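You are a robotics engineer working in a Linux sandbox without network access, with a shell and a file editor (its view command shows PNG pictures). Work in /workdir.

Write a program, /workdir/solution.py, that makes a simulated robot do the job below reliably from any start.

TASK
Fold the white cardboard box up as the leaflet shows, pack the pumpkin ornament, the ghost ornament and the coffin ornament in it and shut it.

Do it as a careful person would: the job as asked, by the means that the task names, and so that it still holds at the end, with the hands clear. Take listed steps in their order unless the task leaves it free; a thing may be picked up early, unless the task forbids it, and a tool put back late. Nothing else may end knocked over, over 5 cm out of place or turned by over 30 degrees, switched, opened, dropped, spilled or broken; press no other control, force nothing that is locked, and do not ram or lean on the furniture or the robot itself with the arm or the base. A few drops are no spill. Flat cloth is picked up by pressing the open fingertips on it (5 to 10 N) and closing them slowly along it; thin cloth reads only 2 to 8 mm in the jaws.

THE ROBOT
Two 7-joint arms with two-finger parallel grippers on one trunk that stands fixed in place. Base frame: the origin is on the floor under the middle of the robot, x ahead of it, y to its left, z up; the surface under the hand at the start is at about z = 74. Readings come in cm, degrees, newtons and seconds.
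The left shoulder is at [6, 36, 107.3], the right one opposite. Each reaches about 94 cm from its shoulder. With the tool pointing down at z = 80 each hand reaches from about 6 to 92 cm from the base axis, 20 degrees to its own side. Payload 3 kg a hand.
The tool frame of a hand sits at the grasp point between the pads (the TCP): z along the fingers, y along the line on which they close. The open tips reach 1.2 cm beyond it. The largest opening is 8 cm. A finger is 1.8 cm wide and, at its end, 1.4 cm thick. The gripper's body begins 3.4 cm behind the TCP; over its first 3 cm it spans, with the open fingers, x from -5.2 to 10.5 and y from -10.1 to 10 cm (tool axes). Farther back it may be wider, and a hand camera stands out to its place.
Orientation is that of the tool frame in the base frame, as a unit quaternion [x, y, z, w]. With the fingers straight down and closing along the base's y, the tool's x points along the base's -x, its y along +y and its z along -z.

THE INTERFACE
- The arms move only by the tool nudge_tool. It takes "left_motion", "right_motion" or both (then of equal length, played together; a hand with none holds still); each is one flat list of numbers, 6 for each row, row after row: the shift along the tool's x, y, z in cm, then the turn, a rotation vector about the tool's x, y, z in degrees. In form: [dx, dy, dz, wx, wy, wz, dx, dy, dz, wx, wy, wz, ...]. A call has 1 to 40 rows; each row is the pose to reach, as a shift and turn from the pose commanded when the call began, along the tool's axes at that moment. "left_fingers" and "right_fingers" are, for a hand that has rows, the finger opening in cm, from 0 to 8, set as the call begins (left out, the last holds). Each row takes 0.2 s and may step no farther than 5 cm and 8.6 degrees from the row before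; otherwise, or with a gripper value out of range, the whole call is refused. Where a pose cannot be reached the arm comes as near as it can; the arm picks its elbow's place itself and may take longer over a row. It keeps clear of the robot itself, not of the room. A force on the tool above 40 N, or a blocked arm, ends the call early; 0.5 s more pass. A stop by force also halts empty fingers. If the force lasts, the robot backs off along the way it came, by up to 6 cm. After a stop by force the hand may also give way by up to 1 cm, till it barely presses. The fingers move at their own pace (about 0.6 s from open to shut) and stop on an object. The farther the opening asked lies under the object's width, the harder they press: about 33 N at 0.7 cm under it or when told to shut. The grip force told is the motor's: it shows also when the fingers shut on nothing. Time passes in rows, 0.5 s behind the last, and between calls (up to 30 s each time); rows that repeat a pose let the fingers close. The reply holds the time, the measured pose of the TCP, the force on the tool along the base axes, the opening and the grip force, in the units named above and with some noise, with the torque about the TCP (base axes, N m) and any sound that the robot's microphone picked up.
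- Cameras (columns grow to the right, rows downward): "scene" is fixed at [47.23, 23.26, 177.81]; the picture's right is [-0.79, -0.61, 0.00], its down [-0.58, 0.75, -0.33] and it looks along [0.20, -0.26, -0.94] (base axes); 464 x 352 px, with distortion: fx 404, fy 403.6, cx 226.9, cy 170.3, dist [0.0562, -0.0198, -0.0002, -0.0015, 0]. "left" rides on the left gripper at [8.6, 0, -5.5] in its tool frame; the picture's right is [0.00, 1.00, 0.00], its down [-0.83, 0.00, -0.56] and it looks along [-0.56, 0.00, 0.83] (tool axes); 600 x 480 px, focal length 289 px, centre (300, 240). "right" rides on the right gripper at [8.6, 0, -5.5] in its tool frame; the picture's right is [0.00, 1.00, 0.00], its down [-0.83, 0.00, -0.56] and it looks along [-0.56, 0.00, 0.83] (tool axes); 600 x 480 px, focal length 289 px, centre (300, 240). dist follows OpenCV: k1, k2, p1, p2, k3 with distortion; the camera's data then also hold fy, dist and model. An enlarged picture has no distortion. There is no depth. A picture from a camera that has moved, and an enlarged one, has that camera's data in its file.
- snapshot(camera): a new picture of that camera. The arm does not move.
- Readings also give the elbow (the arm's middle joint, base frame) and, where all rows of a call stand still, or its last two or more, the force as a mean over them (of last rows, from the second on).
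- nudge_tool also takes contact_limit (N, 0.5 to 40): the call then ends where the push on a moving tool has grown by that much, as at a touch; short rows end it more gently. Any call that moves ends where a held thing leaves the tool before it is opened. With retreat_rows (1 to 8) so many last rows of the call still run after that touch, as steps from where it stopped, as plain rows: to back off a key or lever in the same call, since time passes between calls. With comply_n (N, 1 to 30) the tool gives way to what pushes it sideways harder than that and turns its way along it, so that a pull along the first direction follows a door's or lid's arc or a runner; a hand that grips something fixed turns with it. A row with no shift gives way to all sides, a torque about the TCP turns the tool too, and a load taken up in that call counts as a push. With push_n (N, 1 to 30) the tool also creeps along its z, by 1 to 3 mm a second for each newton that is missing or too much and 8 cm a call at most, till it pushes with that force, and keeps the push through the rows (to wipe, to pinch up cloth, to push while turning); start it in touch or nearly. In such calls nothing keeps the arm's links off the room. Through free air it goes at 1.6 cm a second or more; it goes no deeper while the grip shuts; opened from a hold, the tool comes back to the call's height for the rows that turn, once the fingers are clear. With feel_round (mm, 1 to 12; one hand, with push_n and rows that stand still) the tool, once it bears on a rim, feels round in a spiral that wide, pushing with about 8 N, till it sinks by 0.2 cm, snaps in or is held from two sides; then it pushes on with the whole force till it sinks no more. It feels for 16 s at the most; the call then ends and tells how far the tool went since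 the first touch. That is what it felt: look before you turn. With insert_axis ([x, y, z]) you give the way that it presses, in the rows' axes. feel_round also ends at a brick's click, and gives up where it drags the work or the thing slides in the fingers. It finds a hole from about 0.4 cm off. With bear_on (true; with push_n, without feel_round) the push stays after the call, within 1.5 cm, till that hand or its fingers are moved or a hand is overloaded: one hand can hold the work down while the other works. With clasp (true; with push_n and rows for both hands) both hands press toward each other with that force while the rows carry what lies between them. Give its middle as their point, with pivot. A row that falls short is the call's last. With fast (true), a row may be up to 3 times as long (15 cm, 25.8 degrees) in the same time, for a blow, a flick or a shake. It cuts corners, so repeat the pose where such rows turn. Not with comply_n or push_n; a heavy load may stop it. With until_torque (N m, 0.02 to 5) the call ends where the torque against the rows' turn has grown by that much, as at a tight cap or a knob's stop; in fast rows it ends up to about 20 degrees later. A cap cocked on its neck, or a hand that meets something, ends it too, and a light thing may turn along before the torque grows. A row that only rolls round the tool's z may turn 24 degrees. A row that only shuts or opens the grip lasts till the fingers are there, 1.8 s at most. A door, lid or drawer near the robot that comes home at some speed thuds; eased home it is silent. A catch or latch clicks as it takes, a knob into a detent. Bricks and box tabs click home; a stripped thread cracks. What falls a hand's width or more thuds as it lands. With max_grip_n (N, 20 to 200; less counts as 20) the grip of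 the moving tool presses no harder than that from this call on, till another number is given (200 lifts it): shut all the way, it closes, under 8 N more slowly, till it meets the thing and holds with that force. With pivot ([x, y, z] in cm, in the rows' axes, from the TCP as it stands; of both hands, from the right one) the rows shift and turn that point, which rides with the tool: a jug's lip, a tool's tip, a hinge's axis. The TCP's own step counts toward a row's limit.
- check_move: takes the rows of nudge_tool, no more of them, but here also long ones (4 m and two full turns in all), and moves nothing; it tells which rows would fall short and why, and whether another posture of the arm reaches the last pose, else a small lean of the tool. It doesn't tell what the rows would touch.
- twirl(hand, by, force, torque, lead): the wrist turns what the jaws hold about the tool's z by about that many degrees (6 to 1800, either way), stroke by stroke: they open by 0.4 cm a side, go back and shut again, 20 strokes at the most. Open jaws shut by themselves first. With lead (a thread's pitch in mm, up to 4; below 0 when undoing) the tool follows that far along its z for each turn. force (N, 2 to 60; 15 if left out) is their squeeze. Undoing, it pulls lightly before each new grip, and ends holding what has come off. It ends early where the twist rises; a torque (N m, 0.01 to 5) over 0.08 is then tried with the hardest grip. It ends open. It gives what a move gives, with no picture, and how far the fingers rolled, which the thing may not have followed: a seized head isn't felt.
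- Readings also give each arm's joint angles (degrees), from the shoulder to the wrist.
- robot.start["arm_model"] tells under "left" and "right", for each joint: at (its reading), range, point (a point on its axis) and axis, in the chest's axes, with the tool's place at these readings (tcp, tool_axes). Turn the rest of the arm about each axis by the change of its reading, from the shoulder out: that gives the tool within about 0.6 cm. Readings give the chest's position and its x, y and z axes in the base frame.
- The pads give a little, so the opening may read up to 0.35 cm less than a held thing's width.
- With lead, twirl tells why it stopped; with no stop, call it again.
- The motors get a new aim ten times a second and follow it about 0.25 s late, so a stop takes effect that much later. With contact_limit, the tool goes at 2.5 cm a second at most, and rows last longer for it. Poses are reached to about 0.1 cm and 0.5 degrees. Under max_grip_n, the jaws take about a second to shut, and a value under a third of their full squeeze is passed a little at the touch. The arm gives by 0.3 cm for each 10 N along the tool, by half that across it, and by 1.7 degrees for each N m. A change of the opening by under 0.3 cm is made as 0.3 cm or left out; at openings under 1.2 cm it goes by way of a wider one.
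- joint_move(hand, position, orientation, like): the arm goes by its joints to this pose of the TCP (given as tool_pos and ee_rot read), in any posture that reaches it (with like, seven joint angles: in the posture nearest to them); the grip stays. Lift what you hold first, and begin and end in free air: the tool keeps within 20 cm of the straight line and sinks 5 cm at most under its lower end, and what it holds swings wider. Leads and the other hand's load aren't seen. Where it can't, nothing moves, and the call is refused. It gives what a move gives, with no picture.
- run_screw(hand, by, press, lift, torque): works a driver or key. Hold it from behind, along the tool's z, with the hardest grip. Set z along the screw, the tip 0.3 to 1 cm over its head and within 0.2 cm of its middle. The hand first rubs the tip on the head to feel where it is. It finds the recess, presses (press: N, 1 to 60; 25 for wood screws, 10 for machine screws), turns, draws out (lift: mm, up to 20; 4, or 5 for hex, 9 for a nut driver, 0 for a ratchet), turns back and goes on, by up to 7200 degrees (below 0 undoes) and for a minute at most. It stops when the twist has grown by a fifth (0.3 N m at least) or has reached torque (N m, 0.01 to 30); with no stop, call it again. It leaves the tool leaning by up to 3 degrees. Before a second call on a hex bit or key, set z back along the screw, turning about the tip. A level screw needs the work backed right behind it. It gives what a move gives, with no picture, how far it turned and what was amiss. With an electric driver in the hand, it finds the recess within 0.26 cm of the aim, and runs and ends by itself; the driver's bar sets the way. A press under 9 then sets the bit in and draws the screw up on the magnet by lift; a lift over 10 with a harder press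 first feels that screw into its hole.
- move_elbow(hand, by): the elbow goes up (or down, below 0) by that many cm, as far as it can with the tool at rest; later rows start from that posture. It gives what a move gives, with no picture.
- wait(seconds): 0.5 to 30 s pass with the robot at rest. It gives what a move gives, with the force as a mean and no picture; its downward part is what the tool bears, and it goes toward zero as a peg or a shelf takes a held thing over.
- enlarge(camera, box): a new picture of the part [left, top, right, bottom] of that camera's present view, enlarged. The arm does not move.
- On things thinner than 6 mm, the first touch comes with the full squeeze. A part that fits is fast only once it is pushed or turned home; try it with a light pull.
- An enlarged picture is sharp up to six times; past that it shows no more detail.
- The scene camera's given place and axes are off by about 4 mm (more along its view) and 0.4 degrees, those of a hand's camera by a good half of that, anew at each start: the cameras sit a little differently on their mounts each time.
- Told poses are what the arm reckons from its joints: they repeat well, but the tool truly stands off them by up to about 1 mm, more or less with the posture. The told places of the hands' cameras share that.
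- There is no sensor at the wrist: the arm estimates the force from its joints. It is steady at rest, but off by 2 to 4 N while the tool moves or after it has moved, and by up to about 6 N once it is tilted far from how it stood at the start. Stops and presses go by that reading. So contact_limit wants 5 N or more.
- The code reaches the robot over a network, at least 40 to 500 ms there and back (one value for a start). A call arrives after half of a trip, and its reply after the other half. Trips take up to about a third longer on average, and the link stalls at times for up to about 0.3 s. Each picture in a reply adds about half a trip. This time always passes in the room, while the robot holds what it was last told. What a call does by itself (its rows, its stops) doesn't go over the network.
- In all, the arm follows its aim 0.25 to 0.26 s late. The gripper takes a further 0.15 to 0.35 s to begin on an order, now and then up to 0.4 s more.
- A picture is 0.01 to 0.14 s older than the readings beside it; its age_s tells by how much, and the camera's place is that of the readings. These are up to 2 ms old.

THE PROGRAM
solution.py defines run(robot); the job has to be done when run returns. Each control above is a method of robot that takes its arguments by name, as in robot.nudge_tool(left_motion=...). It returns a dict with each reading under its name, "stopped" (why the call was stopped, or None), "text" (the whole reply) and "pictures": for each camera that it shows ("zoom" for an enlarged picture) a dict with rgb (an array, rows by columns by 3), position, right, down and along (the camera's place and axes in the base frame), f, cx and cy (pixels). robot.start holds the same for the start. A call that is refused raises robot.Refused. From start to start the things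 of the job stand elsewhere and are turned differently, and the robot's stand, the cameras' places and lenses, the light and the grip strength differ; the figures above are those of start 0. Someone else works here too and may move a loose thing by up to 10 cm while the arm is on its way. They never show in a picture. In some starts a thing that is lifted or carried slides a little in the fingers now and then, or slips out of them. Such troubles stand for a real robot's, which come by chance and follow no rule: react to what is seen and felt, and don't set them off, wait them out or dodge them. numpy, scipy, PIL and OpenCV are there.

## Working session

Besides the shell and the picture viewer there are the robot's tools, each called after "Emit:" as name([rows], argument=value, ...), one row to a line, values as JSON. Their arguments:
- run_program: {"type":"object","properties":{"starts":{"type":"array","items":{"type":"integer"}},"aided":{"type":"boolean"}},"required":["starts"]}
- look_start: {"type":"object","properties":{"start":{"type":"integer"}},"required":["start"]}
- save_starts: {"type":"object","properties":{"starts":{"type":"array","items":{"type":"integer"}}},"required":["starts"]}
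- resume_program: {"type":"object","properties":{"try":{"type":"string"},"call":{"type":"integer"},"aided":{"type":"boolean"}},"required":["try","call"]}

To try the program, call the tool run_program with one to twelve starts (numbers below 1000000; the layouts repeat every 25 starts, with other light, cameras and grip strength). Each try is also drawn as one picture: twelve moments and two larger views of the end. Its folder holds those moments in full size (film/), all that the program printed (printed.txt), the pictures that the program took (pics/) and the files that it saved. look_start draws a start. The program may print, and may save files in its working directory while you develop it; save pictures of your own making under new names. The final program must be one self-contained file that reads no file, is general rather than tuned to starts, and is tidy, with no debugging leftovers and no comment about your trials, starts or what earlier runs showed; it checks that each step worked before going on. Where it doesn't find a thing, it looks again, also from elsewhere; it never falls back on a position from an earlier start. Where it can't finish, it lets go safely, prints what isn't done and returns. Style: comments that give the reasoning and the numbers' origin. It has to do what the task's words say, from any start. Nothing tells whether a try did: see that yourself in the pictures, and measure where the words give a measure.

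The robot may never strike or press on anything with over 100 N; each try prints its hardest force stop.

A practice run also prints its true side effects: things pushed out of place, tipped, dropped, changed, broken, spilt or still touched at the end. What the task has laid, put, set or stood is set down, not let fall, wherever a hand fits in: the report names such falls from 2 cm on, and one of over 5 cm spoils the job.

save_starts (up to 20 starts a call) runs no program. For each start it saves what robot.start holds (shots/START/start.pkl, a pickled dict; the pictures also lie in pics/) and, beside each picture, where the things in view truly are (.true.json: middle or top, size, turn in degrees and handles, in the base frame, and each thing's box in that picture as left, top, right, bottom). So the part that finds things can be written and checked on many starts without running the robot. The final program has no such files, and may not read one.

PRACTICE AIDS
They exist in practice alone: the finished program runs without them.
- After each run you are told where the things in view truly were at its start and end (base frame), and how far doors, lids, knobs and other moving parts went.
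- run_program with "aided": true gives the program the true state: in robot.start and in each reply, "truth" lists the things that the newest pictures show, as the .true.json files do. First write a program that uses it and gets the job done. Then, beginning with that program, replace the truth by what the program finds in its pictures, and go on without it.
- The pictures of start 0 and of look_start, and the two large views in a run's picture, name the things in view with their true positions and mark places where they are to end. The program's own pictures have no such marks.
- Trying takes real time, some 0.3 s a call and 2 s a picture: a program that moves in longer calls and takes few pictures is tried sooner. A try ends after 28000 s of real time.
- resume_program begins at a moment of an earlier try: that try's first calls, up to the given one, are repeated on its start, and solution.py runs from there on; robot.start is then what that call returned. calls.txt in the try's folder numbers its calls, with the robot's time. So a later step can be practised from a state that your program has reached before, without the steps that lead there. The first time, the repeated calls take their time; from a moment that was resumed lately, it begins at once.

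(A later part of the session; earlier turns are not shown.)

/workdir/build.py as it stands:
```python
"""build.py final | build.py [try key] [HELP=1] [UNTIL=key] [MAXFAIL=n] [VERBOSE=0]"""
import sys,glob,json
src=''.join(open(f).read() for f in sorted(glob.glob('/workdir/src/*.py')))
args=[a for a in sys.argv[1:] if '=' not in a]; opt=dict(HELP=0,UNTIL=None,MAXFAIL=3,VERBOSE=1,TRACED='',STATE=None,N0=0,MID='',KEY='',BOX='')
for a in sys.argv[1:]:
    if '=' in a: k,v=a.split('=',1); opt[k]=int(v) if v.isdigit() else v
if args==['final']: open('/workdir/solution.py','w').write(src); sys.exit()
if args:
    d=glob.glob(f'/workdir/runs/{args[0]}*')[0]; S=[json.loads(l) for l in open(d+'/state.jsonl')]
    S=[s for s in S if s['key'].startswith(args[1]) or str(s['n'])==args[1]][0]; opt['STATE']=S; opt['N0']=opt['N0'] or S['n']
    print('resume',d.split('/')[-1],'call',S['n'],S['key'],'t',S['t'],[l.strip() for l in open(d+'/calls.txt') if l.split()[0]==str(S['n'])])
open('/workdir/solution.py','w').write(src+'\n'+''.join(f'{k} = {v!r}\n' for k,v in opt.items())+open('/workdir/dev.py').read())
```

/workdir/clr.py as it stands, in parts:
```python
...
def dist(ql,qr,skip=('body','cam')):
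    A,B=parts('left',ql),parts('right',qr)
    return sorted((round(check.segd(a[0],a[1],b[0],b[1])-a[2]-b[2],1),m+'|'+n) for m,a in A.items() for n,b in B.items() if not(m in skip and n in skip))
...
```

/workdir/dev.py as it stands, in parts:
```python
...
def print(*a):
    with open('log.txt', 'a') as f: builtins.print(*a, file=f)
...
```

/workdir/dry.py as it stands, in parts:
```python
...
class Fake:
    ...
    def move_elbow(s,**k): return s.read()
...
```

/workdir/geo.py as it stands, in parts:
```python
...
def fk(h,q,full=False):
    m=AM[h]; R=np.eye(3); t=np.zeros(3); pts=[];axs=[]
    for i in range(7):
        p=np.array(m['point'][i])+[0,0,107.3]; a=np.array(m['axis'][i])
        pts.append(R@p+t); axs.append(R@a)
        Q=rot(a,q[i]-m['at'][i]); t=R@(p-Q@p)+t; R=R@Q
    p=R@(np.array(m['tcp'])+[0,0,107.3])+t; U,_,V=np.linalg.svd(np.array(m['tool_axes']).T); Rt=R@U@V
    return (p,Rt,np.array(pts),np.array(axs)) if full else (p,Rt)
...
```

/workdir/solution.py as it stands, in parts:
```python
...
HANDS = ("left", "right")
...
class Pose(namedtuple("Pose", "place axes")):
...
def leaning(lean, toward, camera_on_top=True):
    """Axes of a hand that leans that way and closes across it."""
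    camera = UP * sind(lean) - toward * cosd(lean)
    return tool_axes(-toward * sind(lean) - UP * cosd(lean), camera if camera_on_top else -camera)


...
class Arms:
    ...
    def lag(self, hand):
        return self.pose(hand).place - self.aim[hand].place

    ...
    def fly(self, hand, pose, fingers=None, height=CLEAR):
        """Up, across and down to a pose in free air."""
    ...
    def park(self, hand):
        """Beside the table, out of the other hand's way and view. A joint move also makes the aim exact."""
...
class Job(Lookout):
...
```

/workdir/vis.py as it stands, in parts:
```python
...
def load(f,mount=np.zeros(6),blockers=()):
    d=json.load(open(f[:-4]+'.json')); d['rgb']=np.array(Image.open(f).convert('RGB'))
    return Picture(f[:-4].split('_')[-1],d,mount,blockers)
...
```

```bash
cd /workdir; for s in 292; do echo "#### $s"; cat runs/083_start$s/log.txt | grep -v '^  \[[0-9]*\] \(press\|feel\)' | sed -n '/lock_front/,$p' | cut -c1-230; done; head -3 runs/083_start292/log.txt
```

```text
#### 292
== [213] lock_front_wall[] t441
  [229] square_sides off[0.3 0. ]
  [233] look l s0.77 (60.8,10.2,-179) e[-0.02 -0.    0.03]
  [244] lift_edge WT=11
  [255] raise_front_wall FW=51 WT=32
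  [264] roll_front_wall FW=89 WT=75 IW=91 FS=89 NS=89
  [278] heard: click, click
  [288] look l s0.83 (60.8,9.9,-179) e[-0.06  0.01  0.23] FW=90/90 WT=88/81 IW=91/98
  [296] level_top 
  [296] seat_tabs 
== [296] raise_back_wall[] t612
  [309] look l s0.92 (63.6,19.5,-179) e[-0.08 -0.01  0.51]
  [319] tilt_box 15/15 off[0.1 0.2] WT=86 IW=94
  [322] tilt_box 0/1 off[0.2 0. ] lid=9
  [334] look l s0.82 (63.8,19.4,-179) e[0.01 0.02 0.16] BW=36/-0 lid=-0/-0
== [334] lay_lid_back[] t690
  [346] tilt_box 8/7 WT=84 IW=96 lid=-3 flap=-8
  [347] tilt_box 0/0 
  [357] look l s0.93 (63.9,19.4,-178) e[0.01 0.01 0.7 ] WT=88/83 IW=91/96 BW=0/3 lid=2/-2
== [357] fold_lid_panels[] t732
  [371] look r s1.00 (63.9,19.3,-178) e[ 0.   -0.06  0.71] WT=88/83 IW=91/96 lid=-0/0
  [373] right hand out of reach, approached as far as the arm can: row 1
  [384] lift_edge fw=18
  [388] bend_inward fw=96
  [391] right hand out of reach, approached as far as the arm can: row 1
  [401] lift_edge off[0.2 0.2] nw=14
  [405] bend_inward off[0.2 0.2] nw=96
  [410] look r s0.98 (64.0,19.5,-178) e[-0.1  -0.01  0.59] WT=88/83 IW=91/96 lid=0/0 fw=97/96 nw=96/96
  [421] lift_edge flap=15
  [428] fold_flap flap=60
  [432] look r s0.97 (64.0,19.5,-179) e[-0.06 -0.05  0.5 ] WT=88/83 IW=91/96 lid=-0/0 flap=60/60
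== [434] pack['pumpkin'] t888
  [447] look l s0.90 (63.5,9.2,-180) e[-0.05  0.01  0.41] WT=88/82 IW=91/97 lid=-0/-1
  [452] pumpkin s0.78 [ 78.83 -32.42] 74 [78.5, -32.6, 75.8] 77.0 0
  [456] pumpkin s0.79 [ 78.63 -32.62] 74 [78.5, -32.6, 75.8] 77.0 0
  [463] take w5.02 
  [467] look l s0.86 (63.6,9.2,-180) e[-0.03  0.02  0.48] WT=88/82 IW=91/97 lid=-0/-1
  [478] set_down FBE=87
  [483] pumpkin s0.75 [66.48  6.85] -262 [66.5, 6.9, 75.2] 93.0 0
== [483] pack['ghost'] t966
  [489] ghost s0.89 [ 70.33 -30.58] 78 [70.1, -30.7, 75.8] 77.0 0
  [493] ghost s0.88 [ 70.23 -30.58] 78 [70.1, -30.7, 75.8] 77.0 0
  [500] take w3.81 
  [504] look l s0.82 (63.6,9.2,-180) e[-0.02 -0.01  0.37] WT=88/82 IW=91/97 lid=-0/-1
  [514] set_down NBE=86
  [519] ghost s0.69 [60.19  6.27] 86 [60.2, 6.2, 75.2] 88.0 0
== [519] pack['coffin'] t1018
  [525] coffin s0.81 [ 61.67 -28.58] 78 [61.6, -28.7, 75.8] 77.0 0
  [529] coffin s0.74 [ 61.57 -28.68] 82 [61.6, -28.7, 75.8] 77.0 0
  [536] take w3.65 
  [540] look l s0.83 (63.6,9.1,-180) e[-0.04 -0.05  0.44] WT=88/82 IW=91/97 lid=-0/-1
  [543] STOP stopped in row 7 (right hand): the held thing left the tool; the commanded pose is now the measured one
Trying to pack the coffin: stopped in row 7 (right hand): the held thing left the tool; the commanded pose is now the measured one
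   at move < carry < pack  {'l': array([63.29, 42.15, 94.5 ]), 'r': array([ 61.31, -12.69,  81.9 ])}
  [583] look l s0.88 (63.6,9.2,-179) e[-0.02 -0.03  0.69] WT=88/82 IW=91/97 lid=-0/-1
== [583] pack['coffin'] t1121
  [588] coffin s0.73 [ 60.17 -17.42] 86 [60.4, -17.1, 75.2] 91.0 0
  [592] coffin s0.73 [ 60.37 -17.12] -266 [60.4, -17.1, 75.2] 91.0 0
Trying to pack the coffin: the fingers did not get the coffin
   at take < carry < pack off[0.3 4.1] flap=39 {'l': array([63.17, 42.15, 94.48]), 'r': array([ 59.85, -17.13,  78.1 ])}
dev stop
end [598] t1153 box(64,13,179) FW=90 BW=1 lid=-1 flap=39 fw=96 nw=96
  [48] look l s0.97 (64.7,13.9,-148) e[-0.06 -0.    0.75]
== [48] raise_sides[] t80 strip[-23.75  32.75]
  [49] right hand would fall short: row 2 (row 2: the arm is stretched; short by 2.4 cm and 0.0 degrees; no clear posture reaches the last pose from here; it does with the tool 
```

```bash
cd /workdir && echo "#### 283"; cat runs/083_start283/log.txt | sed -n '/lock_front/,$p' | cut -c1-260; echo "#### 290"; cat runs/083_start290/log.txt | sed -n "/pack\['pump/,/shut\[/p" | cut -c1-230
```

```text
#### 283
== [208] lock_front_wall[] t471
  [224] press lag[0.16 0.13 1.35] F24 off[0.3 0. ] FS=90 NS=91
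  [225] square_sides off[0.3 0. ]
  [229] look l s0.80 (60.2,20.2,-178) e[-0.08 -0.01  0.56]
  [236] feel z75.35 
  [240] lift_edge WT=10 IW=3
  [251] raise_front_wall FW=51
  [259] STOP stopped in row 4 (left hand): the arm was blocked (forearm on the other arm); the commanded pose is now the measured one
Trying to lock the front wall: stopped in row 4 (left hand): the arm was blocked (forearm on the other arm); the commanded pose is now the measured one
   at move < work < roll_front_wall < lock_front_wall off[0.3 0.2] FW=68 IW=38 FS=84 NS=89 {'l': array([55.23, 27.35, 76.49]), 'r': array([60.21, 16.93, 76.79])}
  [302] look l s0.94 (60.5,20.4,-179) e[ 0.03 -0.02  0.25] FW=54/52 WT=40/56 IW=47/33
== [302] lock_front_wall[] t682
  [312] press lag[0.27 0.16 1.37] F25 FW=52 WT=56 IW=33 FS=81 NS=85
  [312] square_sides 
  [316] look l s0.97 (60.6,20.6,-179) e[0.05 0.23 0.24] WT=43/56 IW=50/33
  [322] STOP stopped in row 4 (left hand): the held thing left the tool; the commanded pose is now the measured one
  [323] STOP stopped in row 1 (left hand): the arm was blocked (arm near the other arm); the commanded pose is now the measured one
Trying to lock the front wall: stopped in row 1 (left hand): the arm was blocked (arm near the other arm); the commanded pose is now the measured one
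   at move < work < roll_front_wall < lock_front_wall IW=47 FS=83 NFE=88 {'l': array([55.41, 27.75, 78.07]), 'r': array([60.65, 17.22, 76.81])}
dev stop
end [324] t739 box(61,20,-179) FW=52 BW=-0 lid=0 flap=0 fw=0 nw=0
#### 290
== [514] pack['pumpkin'] t1061
  [527] look l s0.91 (62.5,14.0,-180) e[ 0.1  -0.13  0.09] WT=88/82 IW=91/97 lid=-1/-1
  [532] pumpkin s0.79 [ 60.5  -24.17] -86 [60.4, -24.2, 75.8] -86.0 0
  [536] pumpkin s0.79 [ 60.6  -24.17] -82 [60.4, -24.2, 75.8] -86.0 0
  [541] feel z76.08 
  [543] take w5.04 
  [547] look l s0.89 (62.5,14.0,-180) e[ 0.11 -0.13  0.11] WT=88/82 IW=91/97 lid=-1/-1
  [555] feel z76.13 IW=97
  [558] set_down 
  [563] pumpkin s0.80 [65.61 11.98] -90 [65.6, 11.9, 75.2] -94.0 0
== [563] pack['ghost'] t1136
  [569] ghost s0.89 [ 69.33 -23.5 ] -86 [69.0, -23.6, 75.8] -86.0 0
  [573] ghost s0.85 [ 69.23 -23.6 ] -86 [69.0, -23.6, 75.8] -86.0 0
  [577] feel z76.13 
  [579] take w3.76 
  [583] look l s0.88 (62.5,14.0,-180) e[ 0.11 -0.13  0.04] WT=88/82 IW=91/97 lid=-1/-1
  [591] feel z76.12 
  [594] set_down 
  [599] ghost s0.72 [59.11 11.57] -90 [59.1, 11.5, 75.2] -90.0 0
== [599] pack['coffin'] t1186
  [605] coffin s0.78 [ 78. -23.] -82 [77.8, -23.0, 75.8] -86.0 0
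  [609] coffin s0.78 [ 77.9 -23. ] -86 [77.8, -23.0, 75.8] -86.0 0
  [614] feel z76.11 
  [616] take w3.68 
  [620] look l s0.88 (62.5,14.0,-180) e[ 0.1  -0.13  0.08] WT=88/82 IW=91/97 lid=-1/-1
  [629] feel z76.11 
  [632] set_down 
  [637] coffin s0.78 [60.8  16.66] 2 [60.7, 16.8, 75.2] 0.0 0
== [637] shut[] t1240
```

```bash
cd /workdir && cat runs/083_start290/log.txt | sed -n "/shut\[/,\$p" | cut -c1-230; grep -n "Trying\|STOP\|   at " runs/083_start290/log.txt | cut -c1-250; cat clr.py; cat rep.py; sed -n 1,200p geo.py | grep -n "def \|^AM" 
```

```text
== [637] shut[] t1240
  [642] look l s0.91 (62.5,14.0,-180) e[ 0.12 -0.13  0.01] WT=88/82 IW=91/97 lid=-1/-1
  [651] tilt_box 13.0/12 off[-0.   0.4]
  [654] tilt_box 0/0 
  [667] press lag[0.28 0.13 0.55] F16 WT=81
  [678] press lag[ 0.15 -0.12  0.89] F19 BW=88 lid=64
  [679] swing_lid_over 
  [685] tuck_flap lid=85 flap=92
  [687] press_lid_home lid=94 flap=86
  [696] look r s0.83 (62.5,13.9,180) e[ 0.14 -0.08 -0.01] WT=88/81 IW=91/98 BW=87/88 lid=93/94 flap=36/85
  [706] press lag[ 0.47 -0.09  1.45] F30 WT=90 IW=91 FS=90 NS=90
  [707] level_top 
  [712] look r s0.82 (62.5,13.9,180) e[ 0.07 -0.08 -0.11] BW=87/88 lid=92/94 flap=36/84
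The box is folded, packed and shut.
end [720] t1410 box(62,14,-180) FW=90 BW=88 lid=94 flap=84 fw=95 nw=95
36:  [257] STOP stopped in row 3 (left hand): the held thing left the tool; the commanded pose is now the measured one
41:Trying to lock the front wall: the front wall sprang open
42:   at seat_tabs < lock_front_wall FW=52 WT=44 IW=64 FS=84 FFE=87 NS=85 NFE=88 {'l': array([60.37, 25.42, 94.52]), 'r': array([ 61.18, -18.57,  94.56])}
48:  [345] STOP stopped in row 4 (left hand): the held thing left the tool; the commanded pose is now the measured one
import geo,check,numpy as np,json,sys,glob
np.set_printoptions(precision=1,suppress=True)
def parts(h,q):
    C=geo.arm_caps(h,q); p,R=geo.fk(h,q)
    C['body']=(p+R@[0,-7.5,-6.7],p+R@[0,7.5,-6.7],2.8); C['l7']=(p+R@[0,0,-14],p+R@[0,0,-17],4.4); C['cam']=(p+R@[9,0,-6.6],p+R@[5,0,-8],1.6)
    return C
def dist(ql,qr,skip=('body','cam')):
    A,B=parts('left',ql),parts('right',qr)
    return sorted((round(check.segd(a[0],a[1],b[0],b[1])-a[2]-b[2],1),m+'|'+n) for m,a in A.items() for n,b in B.items() if not(m in skip and n in skip))
if __name__=='__main__':
    for d in sorted(glob.glob(f'runs/{sys.argv[1]}*')):
        best={}
        for l in open(d+'/q.jsonl'):
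            n,w,ql,qr,fl,fr,pl,pr=json.loads(l)
            if np.linalg.norm(np.subtract(pl,pr))>45: continue
            k='>'.join(w[:2]); best[k]=min(best.get(k,(99,)),(*dist(ql,qr)[0],n))
        print(d[5:],[(k,*v) for k,v in best.items() if v[0]<float(sys.argv[2])])
"""rep.py RUN: anomalies only"""
import sys,glob,re,numpy as np
for d in sorted([d for a in sys.argv[1].split(',') for d in glob.glob(f'/workdir/runs/{a}*')],key=lambda d:int(d.split('start')[1])):
    out=[]; prev=''
    for l in open(d+'/log.txt'):
        l=l.strip(); keep=True
        if l.startswith('=='): keep=False
        elif '] look ' in l:
            s=float(re.search(r' s(\d\.\d+)',l)[1]); e=re.search(r'e\[(.*?)\]',l); e=np.abs(np.array(e[1].split(),float)) if e else np.zeros(3)
            keep=s<.72 or e[:2].max()>.27 or e[2]>1 or any(abs(int(a)-int(b))>6 for a,b in re.findall(r'=(-?\d+)/(-?\d+)',l))
        elif re.search(r'\] (ghost|coffin|pumpkin) s',l):
            m=re.search(r's(-?\d\.\d+) \[(.*?)\] (-?\d+)(?: \[(.*?)\] (\S+) (\S+))?',l)
            keep=float(m[1])<.6 or (m[4] and (np.linalg.norm(np.array(m[2].split(),float)-np.array(m[4].split(','),float)[:2])>.6 or abs((float(m[3])-float(m[5])+90)%180-90)>9 or float(m[6])>3))
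        elif 'heard: click, click' in l or 'hand out of reach' in l and 'row 1' in l: keep=False
        elif re.match(r'\[\d+\] \w+ ',l) and 'STOP' not in l and 'heard' not in l and 'reach' not in l:
            o=re.search(r'off\[(.*?)\]',l); keep=bool(o) and np.abs(np.array(o[1].split(),float)).max()>.7
            A=dict(re.findall(r'(\w+)=(-?\d+)',l)); A={k:int(v) for k,v in A.items()}; w=l.split()[1]
            lim={'bend_inward':[('FS',79),('NS',79),('fw',90),('nw',90)],'lift_edge':[('FS',13),('NS',13),('fw',13),('nw',13),('flap',13),('WT',7)],'fold_flap':[('flap',57)],'raise_front_wall':[('FW',47)],'raise_lid':[('BW',19)],'roll_front_wall':[('FW',88)]}.get(w,[])
            keep=keep or any(A.get(k,999)<v for k,v in lim) or (w in sys.argv[2:])
        elif l.startswith('The box is'): keep=False; out.append('DONE')
        if keep: out.append(re.sub(r'\s+',' ',l).replace(' (the readings are from after the stop)','').replace('; the commanded pose is now the measured one','')[:170])
    print('##',d.split('start')[1],'|',' '.join(out[-2:]) if out[-2:-1]==['DONE'] else out[-1]); 
    for l in out[:-2 if out[-2:-1]==['DONE'] else -1]: print('  ',l)
3:def mir(P): return [(-x,y) for x,y in P][::-1]
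4:def sym(P): return P+mir(P)
21:def panel_tf(A):
28:def panel_pts(A):
31:def boxp(x,y,z): return np.array([(a,b,c) for a in x for b in y for c in z],float)
32:def hand_parts(w):
44:AM=pickle.load(open('/workdir/shots/0/start.pkl','rb'))['arm_model']
45:def fk(h,q,full=False):
53:def ik(h,p,R,q0=None,it=80):
63:def arm_caps(h,q):
```

```bash
cd /workdir && sed -n '/^def fk/,$p' geo.py
```

```text
def fk(h,q,full=False):
    m=AM[h]; R=np.eye(3); t=np.zeros(3); pts=[];axs=[]
    for i in range(7):
        p=np.array(m['point'][i])+[0,0,107.3]; a=np.array(m['axis'][i])
        pts.append(R@p+t); axs.append(R@a)
        Q=rot(a,q[i]-m['at'][i]); t=R@(p-Q@p)+t; R=R@Q
    p=R@(np.array(m['tcp'])+[0,0,107.3])+t; U,_,V=np.linalg.svd(np.array(m['tool_axes']).T); Rt=R@U@V
    return (p,Rt,np.array(pts),np.array(axs)) if full else (p,Rt)
def ik(h,p,R,q0=None,it=80):
    m=AM[h]; q=np.array(m['at'] if q0 is None else q0,float); lo,hi=np.array(m['range']).T
    for k in range(it):
        pc,Rc,pts,axs=fk(h,q,True)
        e=np.r_[p-pc,20*Ro.from_matrix(R@Rc.T).as_rotvec()]
        if np.linalg.norm(e)<.02: break
        J=np.vstack([np.cross(axs,pc-pts).T,20*axs.T])
        d=np.degrees(J.T@np.linalg.solve(J@J.T+4*np.eye(6),e)); d*=min(1,15/np.abs(d).max())
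        q=np.clip(q+d,lo,hi)
    return q,np.linalg.norm(e)
def arm_caps(h,q):
    p,R,pts,axs=fk(h,q,True); E,Wc=pts[3],pts[4]; f=unit(axs[4]); f=f*np.sign(f@(Wc-E)); a6=unit(axs[5])*(1 if h=='right' else -1)
    o=Wc-38.4*f; top=p-R[:,2]*20.7
    return {'fore':(o,o+f*13,6),'plate':(Wc-f*17+a6*6.5,Wc+a6*7.2,3.2),'wrist':(Wc-a6*1,Wc+a6*5.5,5),'l6':(top+R[:,2]*3,top-R[:,2]*4,4.8),'upper':(pts[0],E,6.5)}
```

```bash
cd /workdir && cat > /tmp/c1.py <<'E'
import sys,glob,json,numpy as np
sys.path.insert(0,'/workdir')
import clr,geo
np.set_printoptions(precision=0,suppress=True,linewidth=200)
for d in sorted(glob.glob('runs/081*')+glob.glob('runs/083*')+glob.glob('runs/066*')):
    best=(99,)
    for l in open(d+'/q.jsonl'):
        n,w,ql,qr,fl,fr,pl,pr=json.loads(l)
        if 'roll_front_wall' not in w and 'raise_front_wall' not in w: continue
        r=clr.dist(ql,qr)
        if r[0][0]<best[0]:
            el=geo.fk('left',ql,True)[2][3]; er=geo.fk('right',qr,True)[2][3]
            best=(*r[0],n,w[:2],np.array(pl),np.array(pr),el,er,np.array(ql),np.array(qr))
    print(d[5:],*best)
E
python3 /tmp/c1.py; sed -n 28,60p runs/083_start290/log.txt | cut -c1-200
```

```text
066_start223 4.9 cam|l7 241 ['lock_front_wall', 'raise_front_wall'] [61. 26. 81.] [61. 16. 77.] [ 27.  31. 131.] [ 36. -26. 114.] [ 19.  28. -12. 123.  54.  38.  53.] [  8.  67.  40.  85. -24.  24. -47.]
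066_start224 4.9 body|l7 256 ['lock_front_wall', 'roll_front_wall'] [55. 27. 76.] [60. 17. 77.] [ 27.  28. 131.] [ 36. -25. 114.] [ 27.  29. -13. 134.  30.  20. -12.] [ 11.  66.  38.  85. -18.  22. -51.]
066_start225 5.1 cam|l7 241 ['lock_front_wall', 'raise_front_wall'] [61. 26. 81.] [61. 17. 77.] [ 28.  35. 132.] [ 36. -26. 114.] [ -1.  28.   8. 124.  42.  32.  60.] [  9.  67.  40.  84. -24.  24. -47.]
066_start226 5.2 cam|l7 246 ['lock_front_wall', 'raise_front_wall'] [61. 26. 81.] [61. 16. 77.] [ 28.  32. 132.] [ 36. -25. 115.] [ 14.  28.  -7. 123.  51.  37.  55.] [ 11.  65.  37.  86. -17.  22. -52.]
066_start227 5.1 cam|l7 244 ['lock_front_wall', 'raise_front_wall'] [61. 27. 81.] [61. 18. 77.] [ 28.  36. 132.] [ 36. -25. 114.] [ -5.  28.  11. 125.  39.  32.  61.] [ 12.  67.  38.  82. -20.  24. -49.]
066_start228 5.0 cam|l7 245 ['lock_front_wall', 'raise_front_wall'] [61. 26. 81.] [61. 17. 77.] [ 28.  42. 130.] [ 37. -26. 113.] [-25.  32.  31. 126.  20.  27.  74.] [  8.  68.  41.  84. -26.  24. -46.]
066_start230 5.1 cam|l7 240 ['lock_front_wall', 'raise_front_wall'] [61. 16. 81.] [61.  6. 77.] [ 30.  39. 129.] [ 38. -36. 115.] [-19.  35.  35. 124.  13.  21.  90.] [-11.  66.  48. 100. -41.  23. -42.]
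066_start231 5.1 cam|l7 242 ['lock_front_wall', 'raise_front_wall'] [61. 25. 81.] [61. 15. 77.] [ 28.  31. 131.] [ 36. -26. 115.] [ 14.  28.  -5. 123.  51.  36.  56.] [  9.  64.  37.  88. -16.  21. -52.]
066_start232 4.9 cam|l7 242 ['lock_front_wall', 'raise_front_wall'] [61. 23. 81.] [61. 13. 77.] [ 29.  39. 131.] [ 37. -28. 115.] [-16.  31.  26. 125.  27.  26.  73.] [  4.  65.  40.  91. -24.  22. -49.]
066_start233 4.9 body|l7 252 ['lock_front_wall', 'roll_front_wall'] [56. 27. 76.] [61. 17. 77.] [ 29.  44. 129.] [ 36. -26. 114.] [-31.  36.  35. 131. -44.  24.  41.] [  8.  67.  40.  84. -24.  24. -48.]
066_start234 4.9 cam|l7 244 ['lock_front_wall', 'raise_front_wall'] [60. 26. 81.] [60. 17. 77.] [ 28.  40. 131.] [ 37. -26. 113.] [-19.  29.  25. 127.  29.  27.  69.] [  8.  68.  42.  85. -27.  24. -45.]
066_start238 4.9 l7|cam 242 ['lock_front_wall', 'raise_front_wall'] [61. 13. 77.] [61.  3. 81.] [ 34.  42. 124.] [ 30. -25. 126.] [-23.  48.  40. 121.   0.  15. -83.] [ 20.  41.  15. 105.  28.  26.  94.]
081_start270 2.5 wrist|l6 254 ['lock_front_wall', 'roll_front_wall'] [61. 13. 77.] [56.  2. 76.] [ 29.  24. 127.] [ 29. -22. 126.] [  31.   38.  -11.  115.   69.   36. -126.] [ 30.  42.   7. 108.  -9.  31.  42.]
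081_start272 2.5 wrist|l6 255 ['lock_front_wall', 'roll_front_wall'] [61. 12. 77.] [56.  2. 76.] [ 31.  29. 127.] [ 29. -21. 126.] [  12.   37.   10.  116.   54.   27. -119.] [ 32.  41.   5. 108.  -6.  31.  40.]
081_start275 5.0 cam|l7 242 ['lock_front_wall', 'raise_front_wall'] [60. 26. 81.] [61. 17. 77.] [ 28.  34. 132.] [ 36. -26. 114.] [  5.  27.   2. 124.  46.  34.  58.] [ 10.  66.  39.  85. -22.  23. -48.]
081_start276 4.9 cam|l7 241 ['lock_front_wall', 'raise_front_wall'] [60. 26. 81.] [61. 17. 77.] [ 27.  31. 132.] [ 36. -25. 115.] [ 19.  28. -12. 124.  54.  38.  53.] [ 12.  65.  36.  85. -15.  22. -52.]
081_start277 5.0 cam|l7 245 ['lock_front_wall', 'raise_front_wall'] [61. 27. 81.] [61. 18. 77.] [ 28.  42. 130.] [ 36. -25. 113.] [-27.  32.  32. 126.  18.  27.  75.] [ 10.  68.  40.  83. -23.  24. -48.]
081_start278 5.1 cam|l7 242 ['lock_front_wall', 'raise_front_wall'] [61. 26. 81.] [61. 17. 77.] [ 28.  39. 131.] [ 36. -26. 114.] [-17.  30.  24. 125.  28.  28.  69.] [ 10.  67.  39.  84. -22.  23. -48.]
081_start279 5.0 cam|l7 244 ['lock_front_wall', 'raise_front_wall'] [61. 24. 81.] [61. 15. 77.] [ 27.  30. 131.] [ 36. -26. 115.] [ 19.  28. -10. 123.  54.  37.  55.] [  8.  64.  38.  88. -18.  22. -51.]
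081_start280 5.1 cam|l7 241 ['lock_front_wall', 'raise_front_wall'] [61. 16. 81.] [61.  7. 77.] [ 27.  28. 131.] [ 38. -35. 116.] [ 23.  30.  -5. 120.  53.  33.  63.] [ -8.  64.  46. 100. -34.  21. -46.]
081_start281 5.0 body|l7 254 ['lock_front_wall', 'roll_front_wall'] [56. 25. 76.] [61. 15. 77.] [ 27.  28. 131.] [ 37. -28. 114.] [ 24.  29. -10. 132.  24.  19.  -6.] [  5.  67.  42.  87. -28.  23. -46.]
081_start282 4.9 cam|l7 244 ['lock_front_wall', 'raise_front_wall'] [61. 23. 81.] [61. 13. 77.] [ 29.  43. 129.] [ 37. -29. 114.] [-30.  35.  38. 126.  10.  23.  85.] [  2.  66.  43.  90. -29.  22. -45.]
081_start284 5.1 cam|l7 243 ['lock_front_wall', 'raise_front_wall'] [60. 26. 81.] [61. 16. 77.] [ 28.  47. 129.] [ 36. -26. 114.] [-40.  37.  44. 128.  -1.  24.  90.] [  9.  67.  40.  85. -23.  24. -48.]
081_start288 2.7 wrist|l6 256 ['lock_front_wall', 'roll_front_wall'] [61. 13. 77.] [56.  2. 76.] [ 29.  24. 127.] [ 29. -22. 126.] [  31.   38.  -11.  115.   69.   36. -127.] [ 30.  41.   7. 108.  -8.  31.  41.]
083_start283 4.2 wrist|wrist 322 ['lock_front_wall', 'roll_front_wall'] [55. 28. 78.] [61. 17. 77.] [ 26.  26. 131.] [ 31. -18. 118.] [ 36.  29. -25. 132.  59.  31. -39.] [ 32.  58.  14.  83.  27.  25. -77.]
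083_start290 5.0 cam|l7 241 ['lock_front_wall', 'raise_front_wall'] [61. 21. 81.] [61. 11. 77.] [ 26.  26. 131.] [ 37. -31. 115.] [ 33.  30. -21. 122.  61.  40.  55.] [ -2.  66.  44.  94. -33.  22. -44.]
083_start292 5.0 cam|l7 250 ['lock_front_wall', 'raise_front_wall'] [61. 16. 81.] [61.  7. 77.] [ 26.  23. 130.] [ 38. -35. 115.] [ 43.  33. -27. 119.  66.  41.  57.] [ -9.  66.  47. 100. -38.  22. -44.]
== [203] lock_front_wall[] t428
  [219] press lag[0.1  0.14 1.21] F26 off[-0.4  0.1] FS=92 NS=92
  [220] square_sides off[-0.4  0.1]
  [224] look l s0.77 (60.6,14.4,-179) e[ 0.11 -0.09  0.11]
  [231] feel z75.42 
  [235] lift_edge WT=10
  [246] raise_front_wall FW=51 WT=33 IW=3
  [255] roll_front_wall FW=88 WT=76 IW=89
  [257] STOP stopped in row 3 (left hand): the held thing left the tool; the commanded pose is now the measured one
  [264] press lag[ 0.44 -0.13  1.13] F26 off[ 0.1 -0.2] WT=70 IW=108 FS=88 NS=88
  [271] press lag[ 0.44 -0.12  1.12] F26 off[-0.  -0.2]
  [278] press lag[ 0.43 -0.16  1.13] F26 off[-0.  -0.3]
  [287] look l s0.92 (60.7,14.4,-180) e[ 0.05 -0.07  0.34] FW=51/52 WT=49/44
Trying to lock the front wall: the front wall sprang open
   at seat_tabs < lock_front_wall FW=52 WT=44 IW=64 FS=84 FFE=87 NS=85 NFE=88 {'l': array([60.37, 25.42, 94.52]), 'r': array([ 61.18, -18.57,  94.56])}
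  [326] look l s0.95 (60.7,14.5,-180) e[ 0.05 -0.03  0.44] FW=52/52 WT=46/44 IW=62/64
== [326] lock_front_wall[] t673
  [336] press lag[0.22 0.14 1.29] F25 
  [336] square_sides 
  [340] look l s0.65 (60.7,14.4,-180) e[ 0.08 -0.12  0.29]
  [345] STOP stopped in row 4 (left hand): the held thing left the tool; the commanded pose is now the measured one
  [350] roll_front_wall FW=89 WT=62 IW=103 FS=88 FFE=90 NS=88
  [357] heard: click, click
  [359] press lag[ 0.5  -0.11  1.2 ] F27 off[ 0.1 -0.2] WT=81 IW=98
  [368] look l s0.84 (60.8,14.1,-180) e[ 0.02 -0.14  0.38] FW=90/90 WT=88/81 IW=91/98
  [375] press lag[ 0.41 -0.21  1.38] F30 WT=88 IW=91
  [376] level_top 
  [376] seat_tabs 
== [376] raise_back_wall[] t786
  [389] look l s0.93 (63.5,19.9,180) e[ 0.11 -0.08 -0.12]
  [399] tilt_box 15/14 off[-0.1  0.4] WT=86 IW=94
  [402] tilt_box 0/1 lid=8
  [414] look l s0.91 (63.6,19.8,-180) e[ 0.13 -0.11  0.08] BW=37/-2 lid=-1/-0
```

```bash
cd /workdir && cat > /tmp/c2.py <<'E'
import sys,glob,json,numpy as np,pickle
sys.path.insert(0,'/workdir')
import clr,geo
np.set_printoptions(precision=0,suppress=True,linewidth=250)
for d in sorted(glob.glob('runs/081*')+glob.glob('runs/083*')+glob.glob('runs/066*')):
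    k=int(d.split('start')[1])%25; S=pickle.load(open(f'shots/{k}/start.pkl','rb'))
    rows=[json.loads(l) for l in open(d+'/q.jsonl')]
    def first(name,h=2):
        for r in rows:
            if name in r[1]: return np.array(r[h])[[0,2]]
    print(d[5:],k,'start',np.array(S['left_joint angles'])[[0,2]],np.array(S['right_joint angles'])[[0,2]],'| L', *[first(n) for n in ('raise_sides','fold_ears','lock_front_wall','roll_front_wall','raise_back_wall','fold_lid_panels','shut')],'| R',*[first(n,3) for n in ('raise_sides','fold_ears','lock_front_wall','roll_front_wall','raise_back_wall','fold_lid_panels','shut')])
print()
for l in open('runs/083_start283/q.jsonl'):
    n,w,ql,qr,fl,fr,pl,pr=json.loads(l)
    if 252<=n<=260: print(n,w[1:],np.array(ql),np.array(qr),clr.dist(ql,qr)[:4])
E
python3 /tmp/c2.py
```

```text
066_start223 23 start [11.  4.] [7. 7.] | L [ 13. -24.] [ 24. -25.] [ 14. -32.] [ 14. -14.] None [ 42. -43.] [ 14. -44.] | R [ 6. 31.] [-28.  20.] [-20.  57.] [ 8. 40.] None [-49.  69.] [-18.  43.]
066_start224 24 start [11.  6.] [17.  6.] | L [ 13. -24.] [ 23. -25.] [ 15. -33.] [ 14. -14.] None [ 42. -44.] [ 17. -39.] | R [12. 31.] [-2. -8.] [-16.  53.] [11. 38.] None [-46.  66.] [-32.  50.]
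066_start225 0 start [7. 8.] [14.  6.] | L [-3. -8.] [ 3. -4.] [ -6. -11.] [-6.  5.] None [ 24. -25.] [ -0. -25.] | R [11. 31.] [-33.  24.] [-19.  56.] [ 9. 40.] None [-49.  69.] [-21.  42.]
066_start226 1 start [6. 2.] [6. 5.] | L [  8. -19.] [ 17. -18.] [  8. -25.] [ 7. -7.] None [ 36. -37.] [ 11. -39.] | R [37. -0.] [ 26. -38.] [-16.  52.] [11. 37.] None [-47.  67.] [-8. 31.]
066_start227 2 start [17.  7.] [ 5. -2.] | L [-5. -5.] [-1. -1.] [-10.  -8.] [-11.   8.] None [ 17. -19.] [ -6. -23.] | R [ 8. 32.] [-28.  19.] [-15.  53.] [12. 38.] None [-47.  68.] [-15.  40.]
066_start228 3 start [5. 6.] [11.  5.] | L [-21.  12.] [-21.  20.] [-29.  13.] [-34.  29.] None [-4.  3.] [-27.   1.] | R [ 7. 36.] [-33.  24.] [-19.  57.] [ 8. 41.] None [-49.  70.] [-18.  43.]
066_start230 5 start [17.  3.] [2. 1.] | L [-39.  32.] [-43.  54.] [-54.  51.] [-31.  37.] None [17. -7.] [-9. -6.] | R [-9. 36.] [-33.  25.] [-42.  71.] [-11.  48.] None [-68.  78.] [-33.  48.]
066_start231 6 start [8. 5.] [6. 5.] | L [  9. -20.] [ 19. -19.] [  8. -24.] [10. -8.] None [ 38. -38.] [ 11. -39.] | R [24.  3.] [-2. -8.] [-18.  53.] [ 9. 37.] None [-49.  67.] [-16.  39.]
066_start232 7 start [7. 2.] [6. 5.] | L [-6. -3.] [-10.  13.] [-18.   6.] [-26.  25.] None [ 6. -3.] [-18.  -5.] | R [14. 15.] [-15.   6.] [-25.  59.] [ 4. 40.] None [-55.  72.] [-23.  44.]
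066_start233 8 start [12.  8.] [10.  6.] | L [-39.  31.] [-47.  46.] [-55.  40.] [-58.  51.] None [-12.  12.] [-35.  11.] | R [ 2. 41.] [-15.   6.] [-18.  56.] [ 8. 40.] None [-49.  69.] [-14.  37.]
066_start234 9 start [18.  5.] [ 4. -0.] | L [-15.   6.] [-13.  12.] [-21.   5.] [-27.  23.] None [ 6. -7.] [-14.  -8.] | R [22. 16.] [-15.   6.] [-20.  58.] [ 8. 42.] None [-50.  71.] [-25.  45.]
066_start238 13 start [14.  5.] [8. 5.] | L [-27.  19.] [-28.  20.] [-56.  62.] [-23.  40.] None [-74.  63.] [-47.  44.] | R [13.  7.] [16. 12.] [7. 9.] [12. 16.] None [ 51. -25.] [30.  3.]
081_start270 20 start [18.  4.] [10.  6.] | L [ 39. -16.] [ 26. -37.] [ 30. -25.] [ 31. -11.] [ 16. -32.] [ 38. -43.] [ 2. -4.] | R [-7. -2.] [ 6. 22.] [-31.  49.] [ 9. 19.] [ 49. -23.] [25. -8.] [26.  5.]
081_start272 22 start [9. 7.] [5. 1.] | L [  8. -19.] [  8. -19.] [5. 0.] [12. 10.] [-9. -5.] [ 13. -16.] [-2.  0.] | R [24. -9.] [33. -7.] [-26.  44.] [11. 16.] [ 49. -24.] [ 28. -11.] [32. -1.]
081_start275 0 start [7. 8.] [14.  6.] | L [-2. -8.] [ 10. -12.] [  0. -17.] [-2.  0.] [ 28. -29.] [ 16. -18.] [  6. -31.] | R [15. 26.] [-15.   6.] [-18.  55.] [10. 39.] [-49.  69.] [18. -2.] [-8. 29.]
081_start276 1 start [6. 2.] [6. 5.] | L [ 12. -24.] [ 23. -24.] [ 14. -32.] [ 15. -15.] [ 43. -44.] [ 27. -33.] [ 15. -44.] | R [16. 27.] [-6. -4.] [-14.  50.] [12. 36.] [-45.  64.] [23. -5.] [ 4. 18.]
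081_start277 2 start [17.  7.] [ 5. -2.] | L [-24.  15.] [-24.  23.] [-31.  15.] [-39.  34.] [-8.  6.] [-17.  13.] [-31.   4.] | R [20. 16.] [-16.   7.] [-17.  55.] [10. 40.] [-48.  68.] [23. -4.] [-4. 29.]
081_start278 3 start [5. 6.] [11.  5.] | L [-15.   6.] [-12.  11.] [-20.   5.] [-25.  22.] [ 5. -6.] [-6.  2.] [-17. -10.] | R [ 8. 34.] [-15.   6.] [-18.  55.] [10. 39.] [-49.  69.] [24. -6.] [-4. 27.]
081_start279 4 start [8. 4.] [7. 5.] | L [ 12. -23.] [ 25. -24.] [ 15. -31.] [ 14. -12.] [ 43. -42.] [ 27. -31.] [ 14. -42.] | R [ 48. -25.] [ 26. -37.] [-20.  54.] [ 8. 38.] [-50.  68.] [21. -4.] [-3. 25.]
081_start280 5 start [17.  3.] [2. 1.] | L [ 13. -24.] [ 28. -19.] [ 18. -23.] [17. -7.] [ 48. -39.] [ 26. -28.] [ 17. -35.] | R [ 8. 13.] [-11.   1.] [-40.  68.] [-8. 46.] [-66.  77.] [17. -3.] [-18.  31.]
081_start281 6 start [8. 5.] [6. 5.] | L [  8. -19.] [ 20. -19.] [  8. -24.] [10. -8.] [ 37. -37.] [ 23. -27.] [ 11. -38.] | R [ 0. 35.] [-32.  24.] [-24.  60.] [ 5. 42.] [-53.  72.] [23. -6.] [-3. 25.]
081_start282 7 start [7. 2.] [6. 5.] | L [-27.  18.] [-27.  30.] [-37.  25.] [-42.  40.] [-0.  4.] [-9.  9.] [-22.  -1.] | R [-3. 37.] [-33.  25.] [-27.  62.] [ 2. 43.] [-57.  74.] [20. -4.] [-7. 27.]
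081_start284 9 start [18.  5.] [ 4. -0.] | L [-40.  32.] [-52.  52.] [-60.  46.] [-59.  52.] [-8.  7.] [-14.  15.] [-26.   5.] | R [17. 23.] [-15.   6.] [-19.  56.] [ 9. 40.] [-50.  70.] [20. -4.] [-5. 24.]
081_start288 13 start [14.  5.] [8. 5.] | L [ 26. -37.] [ 26. -37.] [ 29. -25.] [ 31. -11.] [ 15. -30.] [ 33. -42.] [ 0. -6.] | R [-11.  36.] [-15.  46.] [-29.  47.] [ 9. 19.] [ 49. -24.] [27. -8.] [29.  4.]
083_start283 8 start [12.  8.] [10.  6.] | L [ 26. -38.] [ 46. -48.] [ 33. -53.] [ 34. -32.] None None None | R [32.  5.] [ 22. -33.] [-14.  50.] [12. 36.] None None None
083_start290 15 start [19.  5.] [-0.  5.] | L [ 22. -33.] [ 41. -37.] [ 30. -42.] [ 29. -22.] [ 44. -39.] [ 27. -29.] [ 14. -37.] | R [-8. 49.] [-9. -1.] [-32.  65.] [-2. 44.] [-50.  64.] [19. -4.] [-10.  27.]
083_start292 17 start [20.  5.] [-0.  0.] | L [ 38. -30.] [ 53. -44.] [ 40. -48.] [ 42. -30.] [ 71. -63.] [ 43. -47.] None | R [-7. -2.] [-10.   0.] [-41.  70.] [-9. 47.] [-67.  78.] [17. -3.] None

252 ['roll_front_wall'] [ 34.  21. -32. 137.  36.  29. -28.] [ 12.  64.  36.  86. -14.  22. -53.] [(np.float64(13.6), 'body|l7'), (np.float64(15.2), 'body|l6'), (np.float64(16.0), 'wrist|wrist'), (np.float64(16.4), 'plate|wrist')]
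253 ['roll_front_wall'] [ 18.  25. -15. 132.  70.  45. -54.] [ 12.  64.  36.  86. -14.  22. -53.] [(np.float64(8.7), 'body|l7'), (np.float64(10.2), 'body|l6'), (np.float64(12.7), 'body|wrist'), (np.float64(13.9), 'body|plate')]
254 ['roll_front_wall'] [ 19.  26. -15. 131.  68.  42. -52.] [ 12.  64.  36.  86. -14.  22. -53.] [(np.float64(8.3), 'body|l7'), (np.float64(9.9), 'body|l6'), (np.float64(12.5), 'body|wrist'), (np.float64(13.8), 'body|plate')]
255 ['roll_front_wall'] [ 22.  26. -16. 132.  65.  36. -48.] [ 12.  64.  36.  86. -14.  22. -53.] [(np.float64(7.2), 'body|l7'), (np.float64(9.0), 'body|l6'), (np.float64(11.8), 'body|wrist'), (np.float64(12.6), 'wrist|l6')]
256 ['roll_front_wall'] [ 26.  27. -17. 132.  60.  32. -42.] [ 12.  64.  36.  86. -14.  22. -53.] [(np.float64(6.4), 'body|l7'), (np.float64(8.4), 'body|l6'), (np.float64(10.6), 'wrist|wrist'), (np.float64(10.8), 'wrist|l6')]
257 ['roll_front_wall'] [ 30.  27. -19. 133.  56.  28. -36.] [ 12.  64.  36.  86. -14.  22. -53.] [(np.float64(5.8), 'body|l7'), (np.float64(8.0), 'body|l6'), (np.float64(8.5), 'wrist|wrist'), (np.float64(9.1), 'wrist|plate')]
258 ['roll_front_wall'] [ 37.  31. -22. 133.  40.  22. -19.] [ 12.  64.  36.  86. -15.  22. -53.] [(np.float64(4.5), 'wrist|wrist'), (np.float64(4.7), 'plate|wrist'), (np.float64(5.0), 'wrist|plate'), (np.float64(5.1), 'body|l7')]
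259 ['roll_front_wall'] [ 38.  31. -23. 134.  35.  21. -14.] [ 13.  64.  35.  85. -15.  23. -52.] [(np.float64(4.5), 'wrist|wrist'), (np.float64(4.7), 'plate|wrist'), (np.float64(4.9), 'wrist|plate'), (np.float64(5.1), 'plate|plate')]
260 [] [ 38.  31. -23. 133.  34.  22. -13.] [ 13.  64.  35.  86. -14.  22. -52.] [(np.float64(4.5), 'wrist|wrist'), (np.float64(4.6), 'plate|wrist'), (np.float64(4.9), 'wrist|plate'), (np.float64(5.1), 'body|l7')]
```

```bash
cd /workdir && cat > x6.py <<'E'

np.set_printoptions(precision=1, suppress=True, linewidth=200)
def run(robot):
    j = Job(robot)
    def show(t, h): print(t, h[0], np.array(j.reading[h + '_joint angles']), np.array(j.reading[h + '_elbow']), np.round(j.lag(h), 2), j.reading['t'], [l for l in j.reading['text'].split('\n') if 'elbow' in l and 'left_elbow' not in l and 'right_elbow' not in l][:1])
    def elbow(h, by):
        j.reading = robot.move_elbow(hand=h, by=by); show(f'  by{by}', h)
    for h in HANDS:
        j.park(h); show('park', h)
        elbow(h, 10); elbow(h, -1); elbow(h, 10)
    for h, s in (('left', 1), ('right', -1)):
        for y, axes in ((37, leaning(33, np.array([0, s, 0.]))), (3, leaning(30, np.array([0, s, 0.]), False))):
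            j.fly(h, Pose(np.array([61, y * s, 94.5]), axes)); show(f'at{y}', h)
            elbow(h, -2); elbow(h, 10); elbow(h, -3); elbow(h, -3); elbow(h, 20)
        j.park(h); show('park', h)
E
python3 build.py final && cat x6.py >> solution.py
```

```text
(no output)
```

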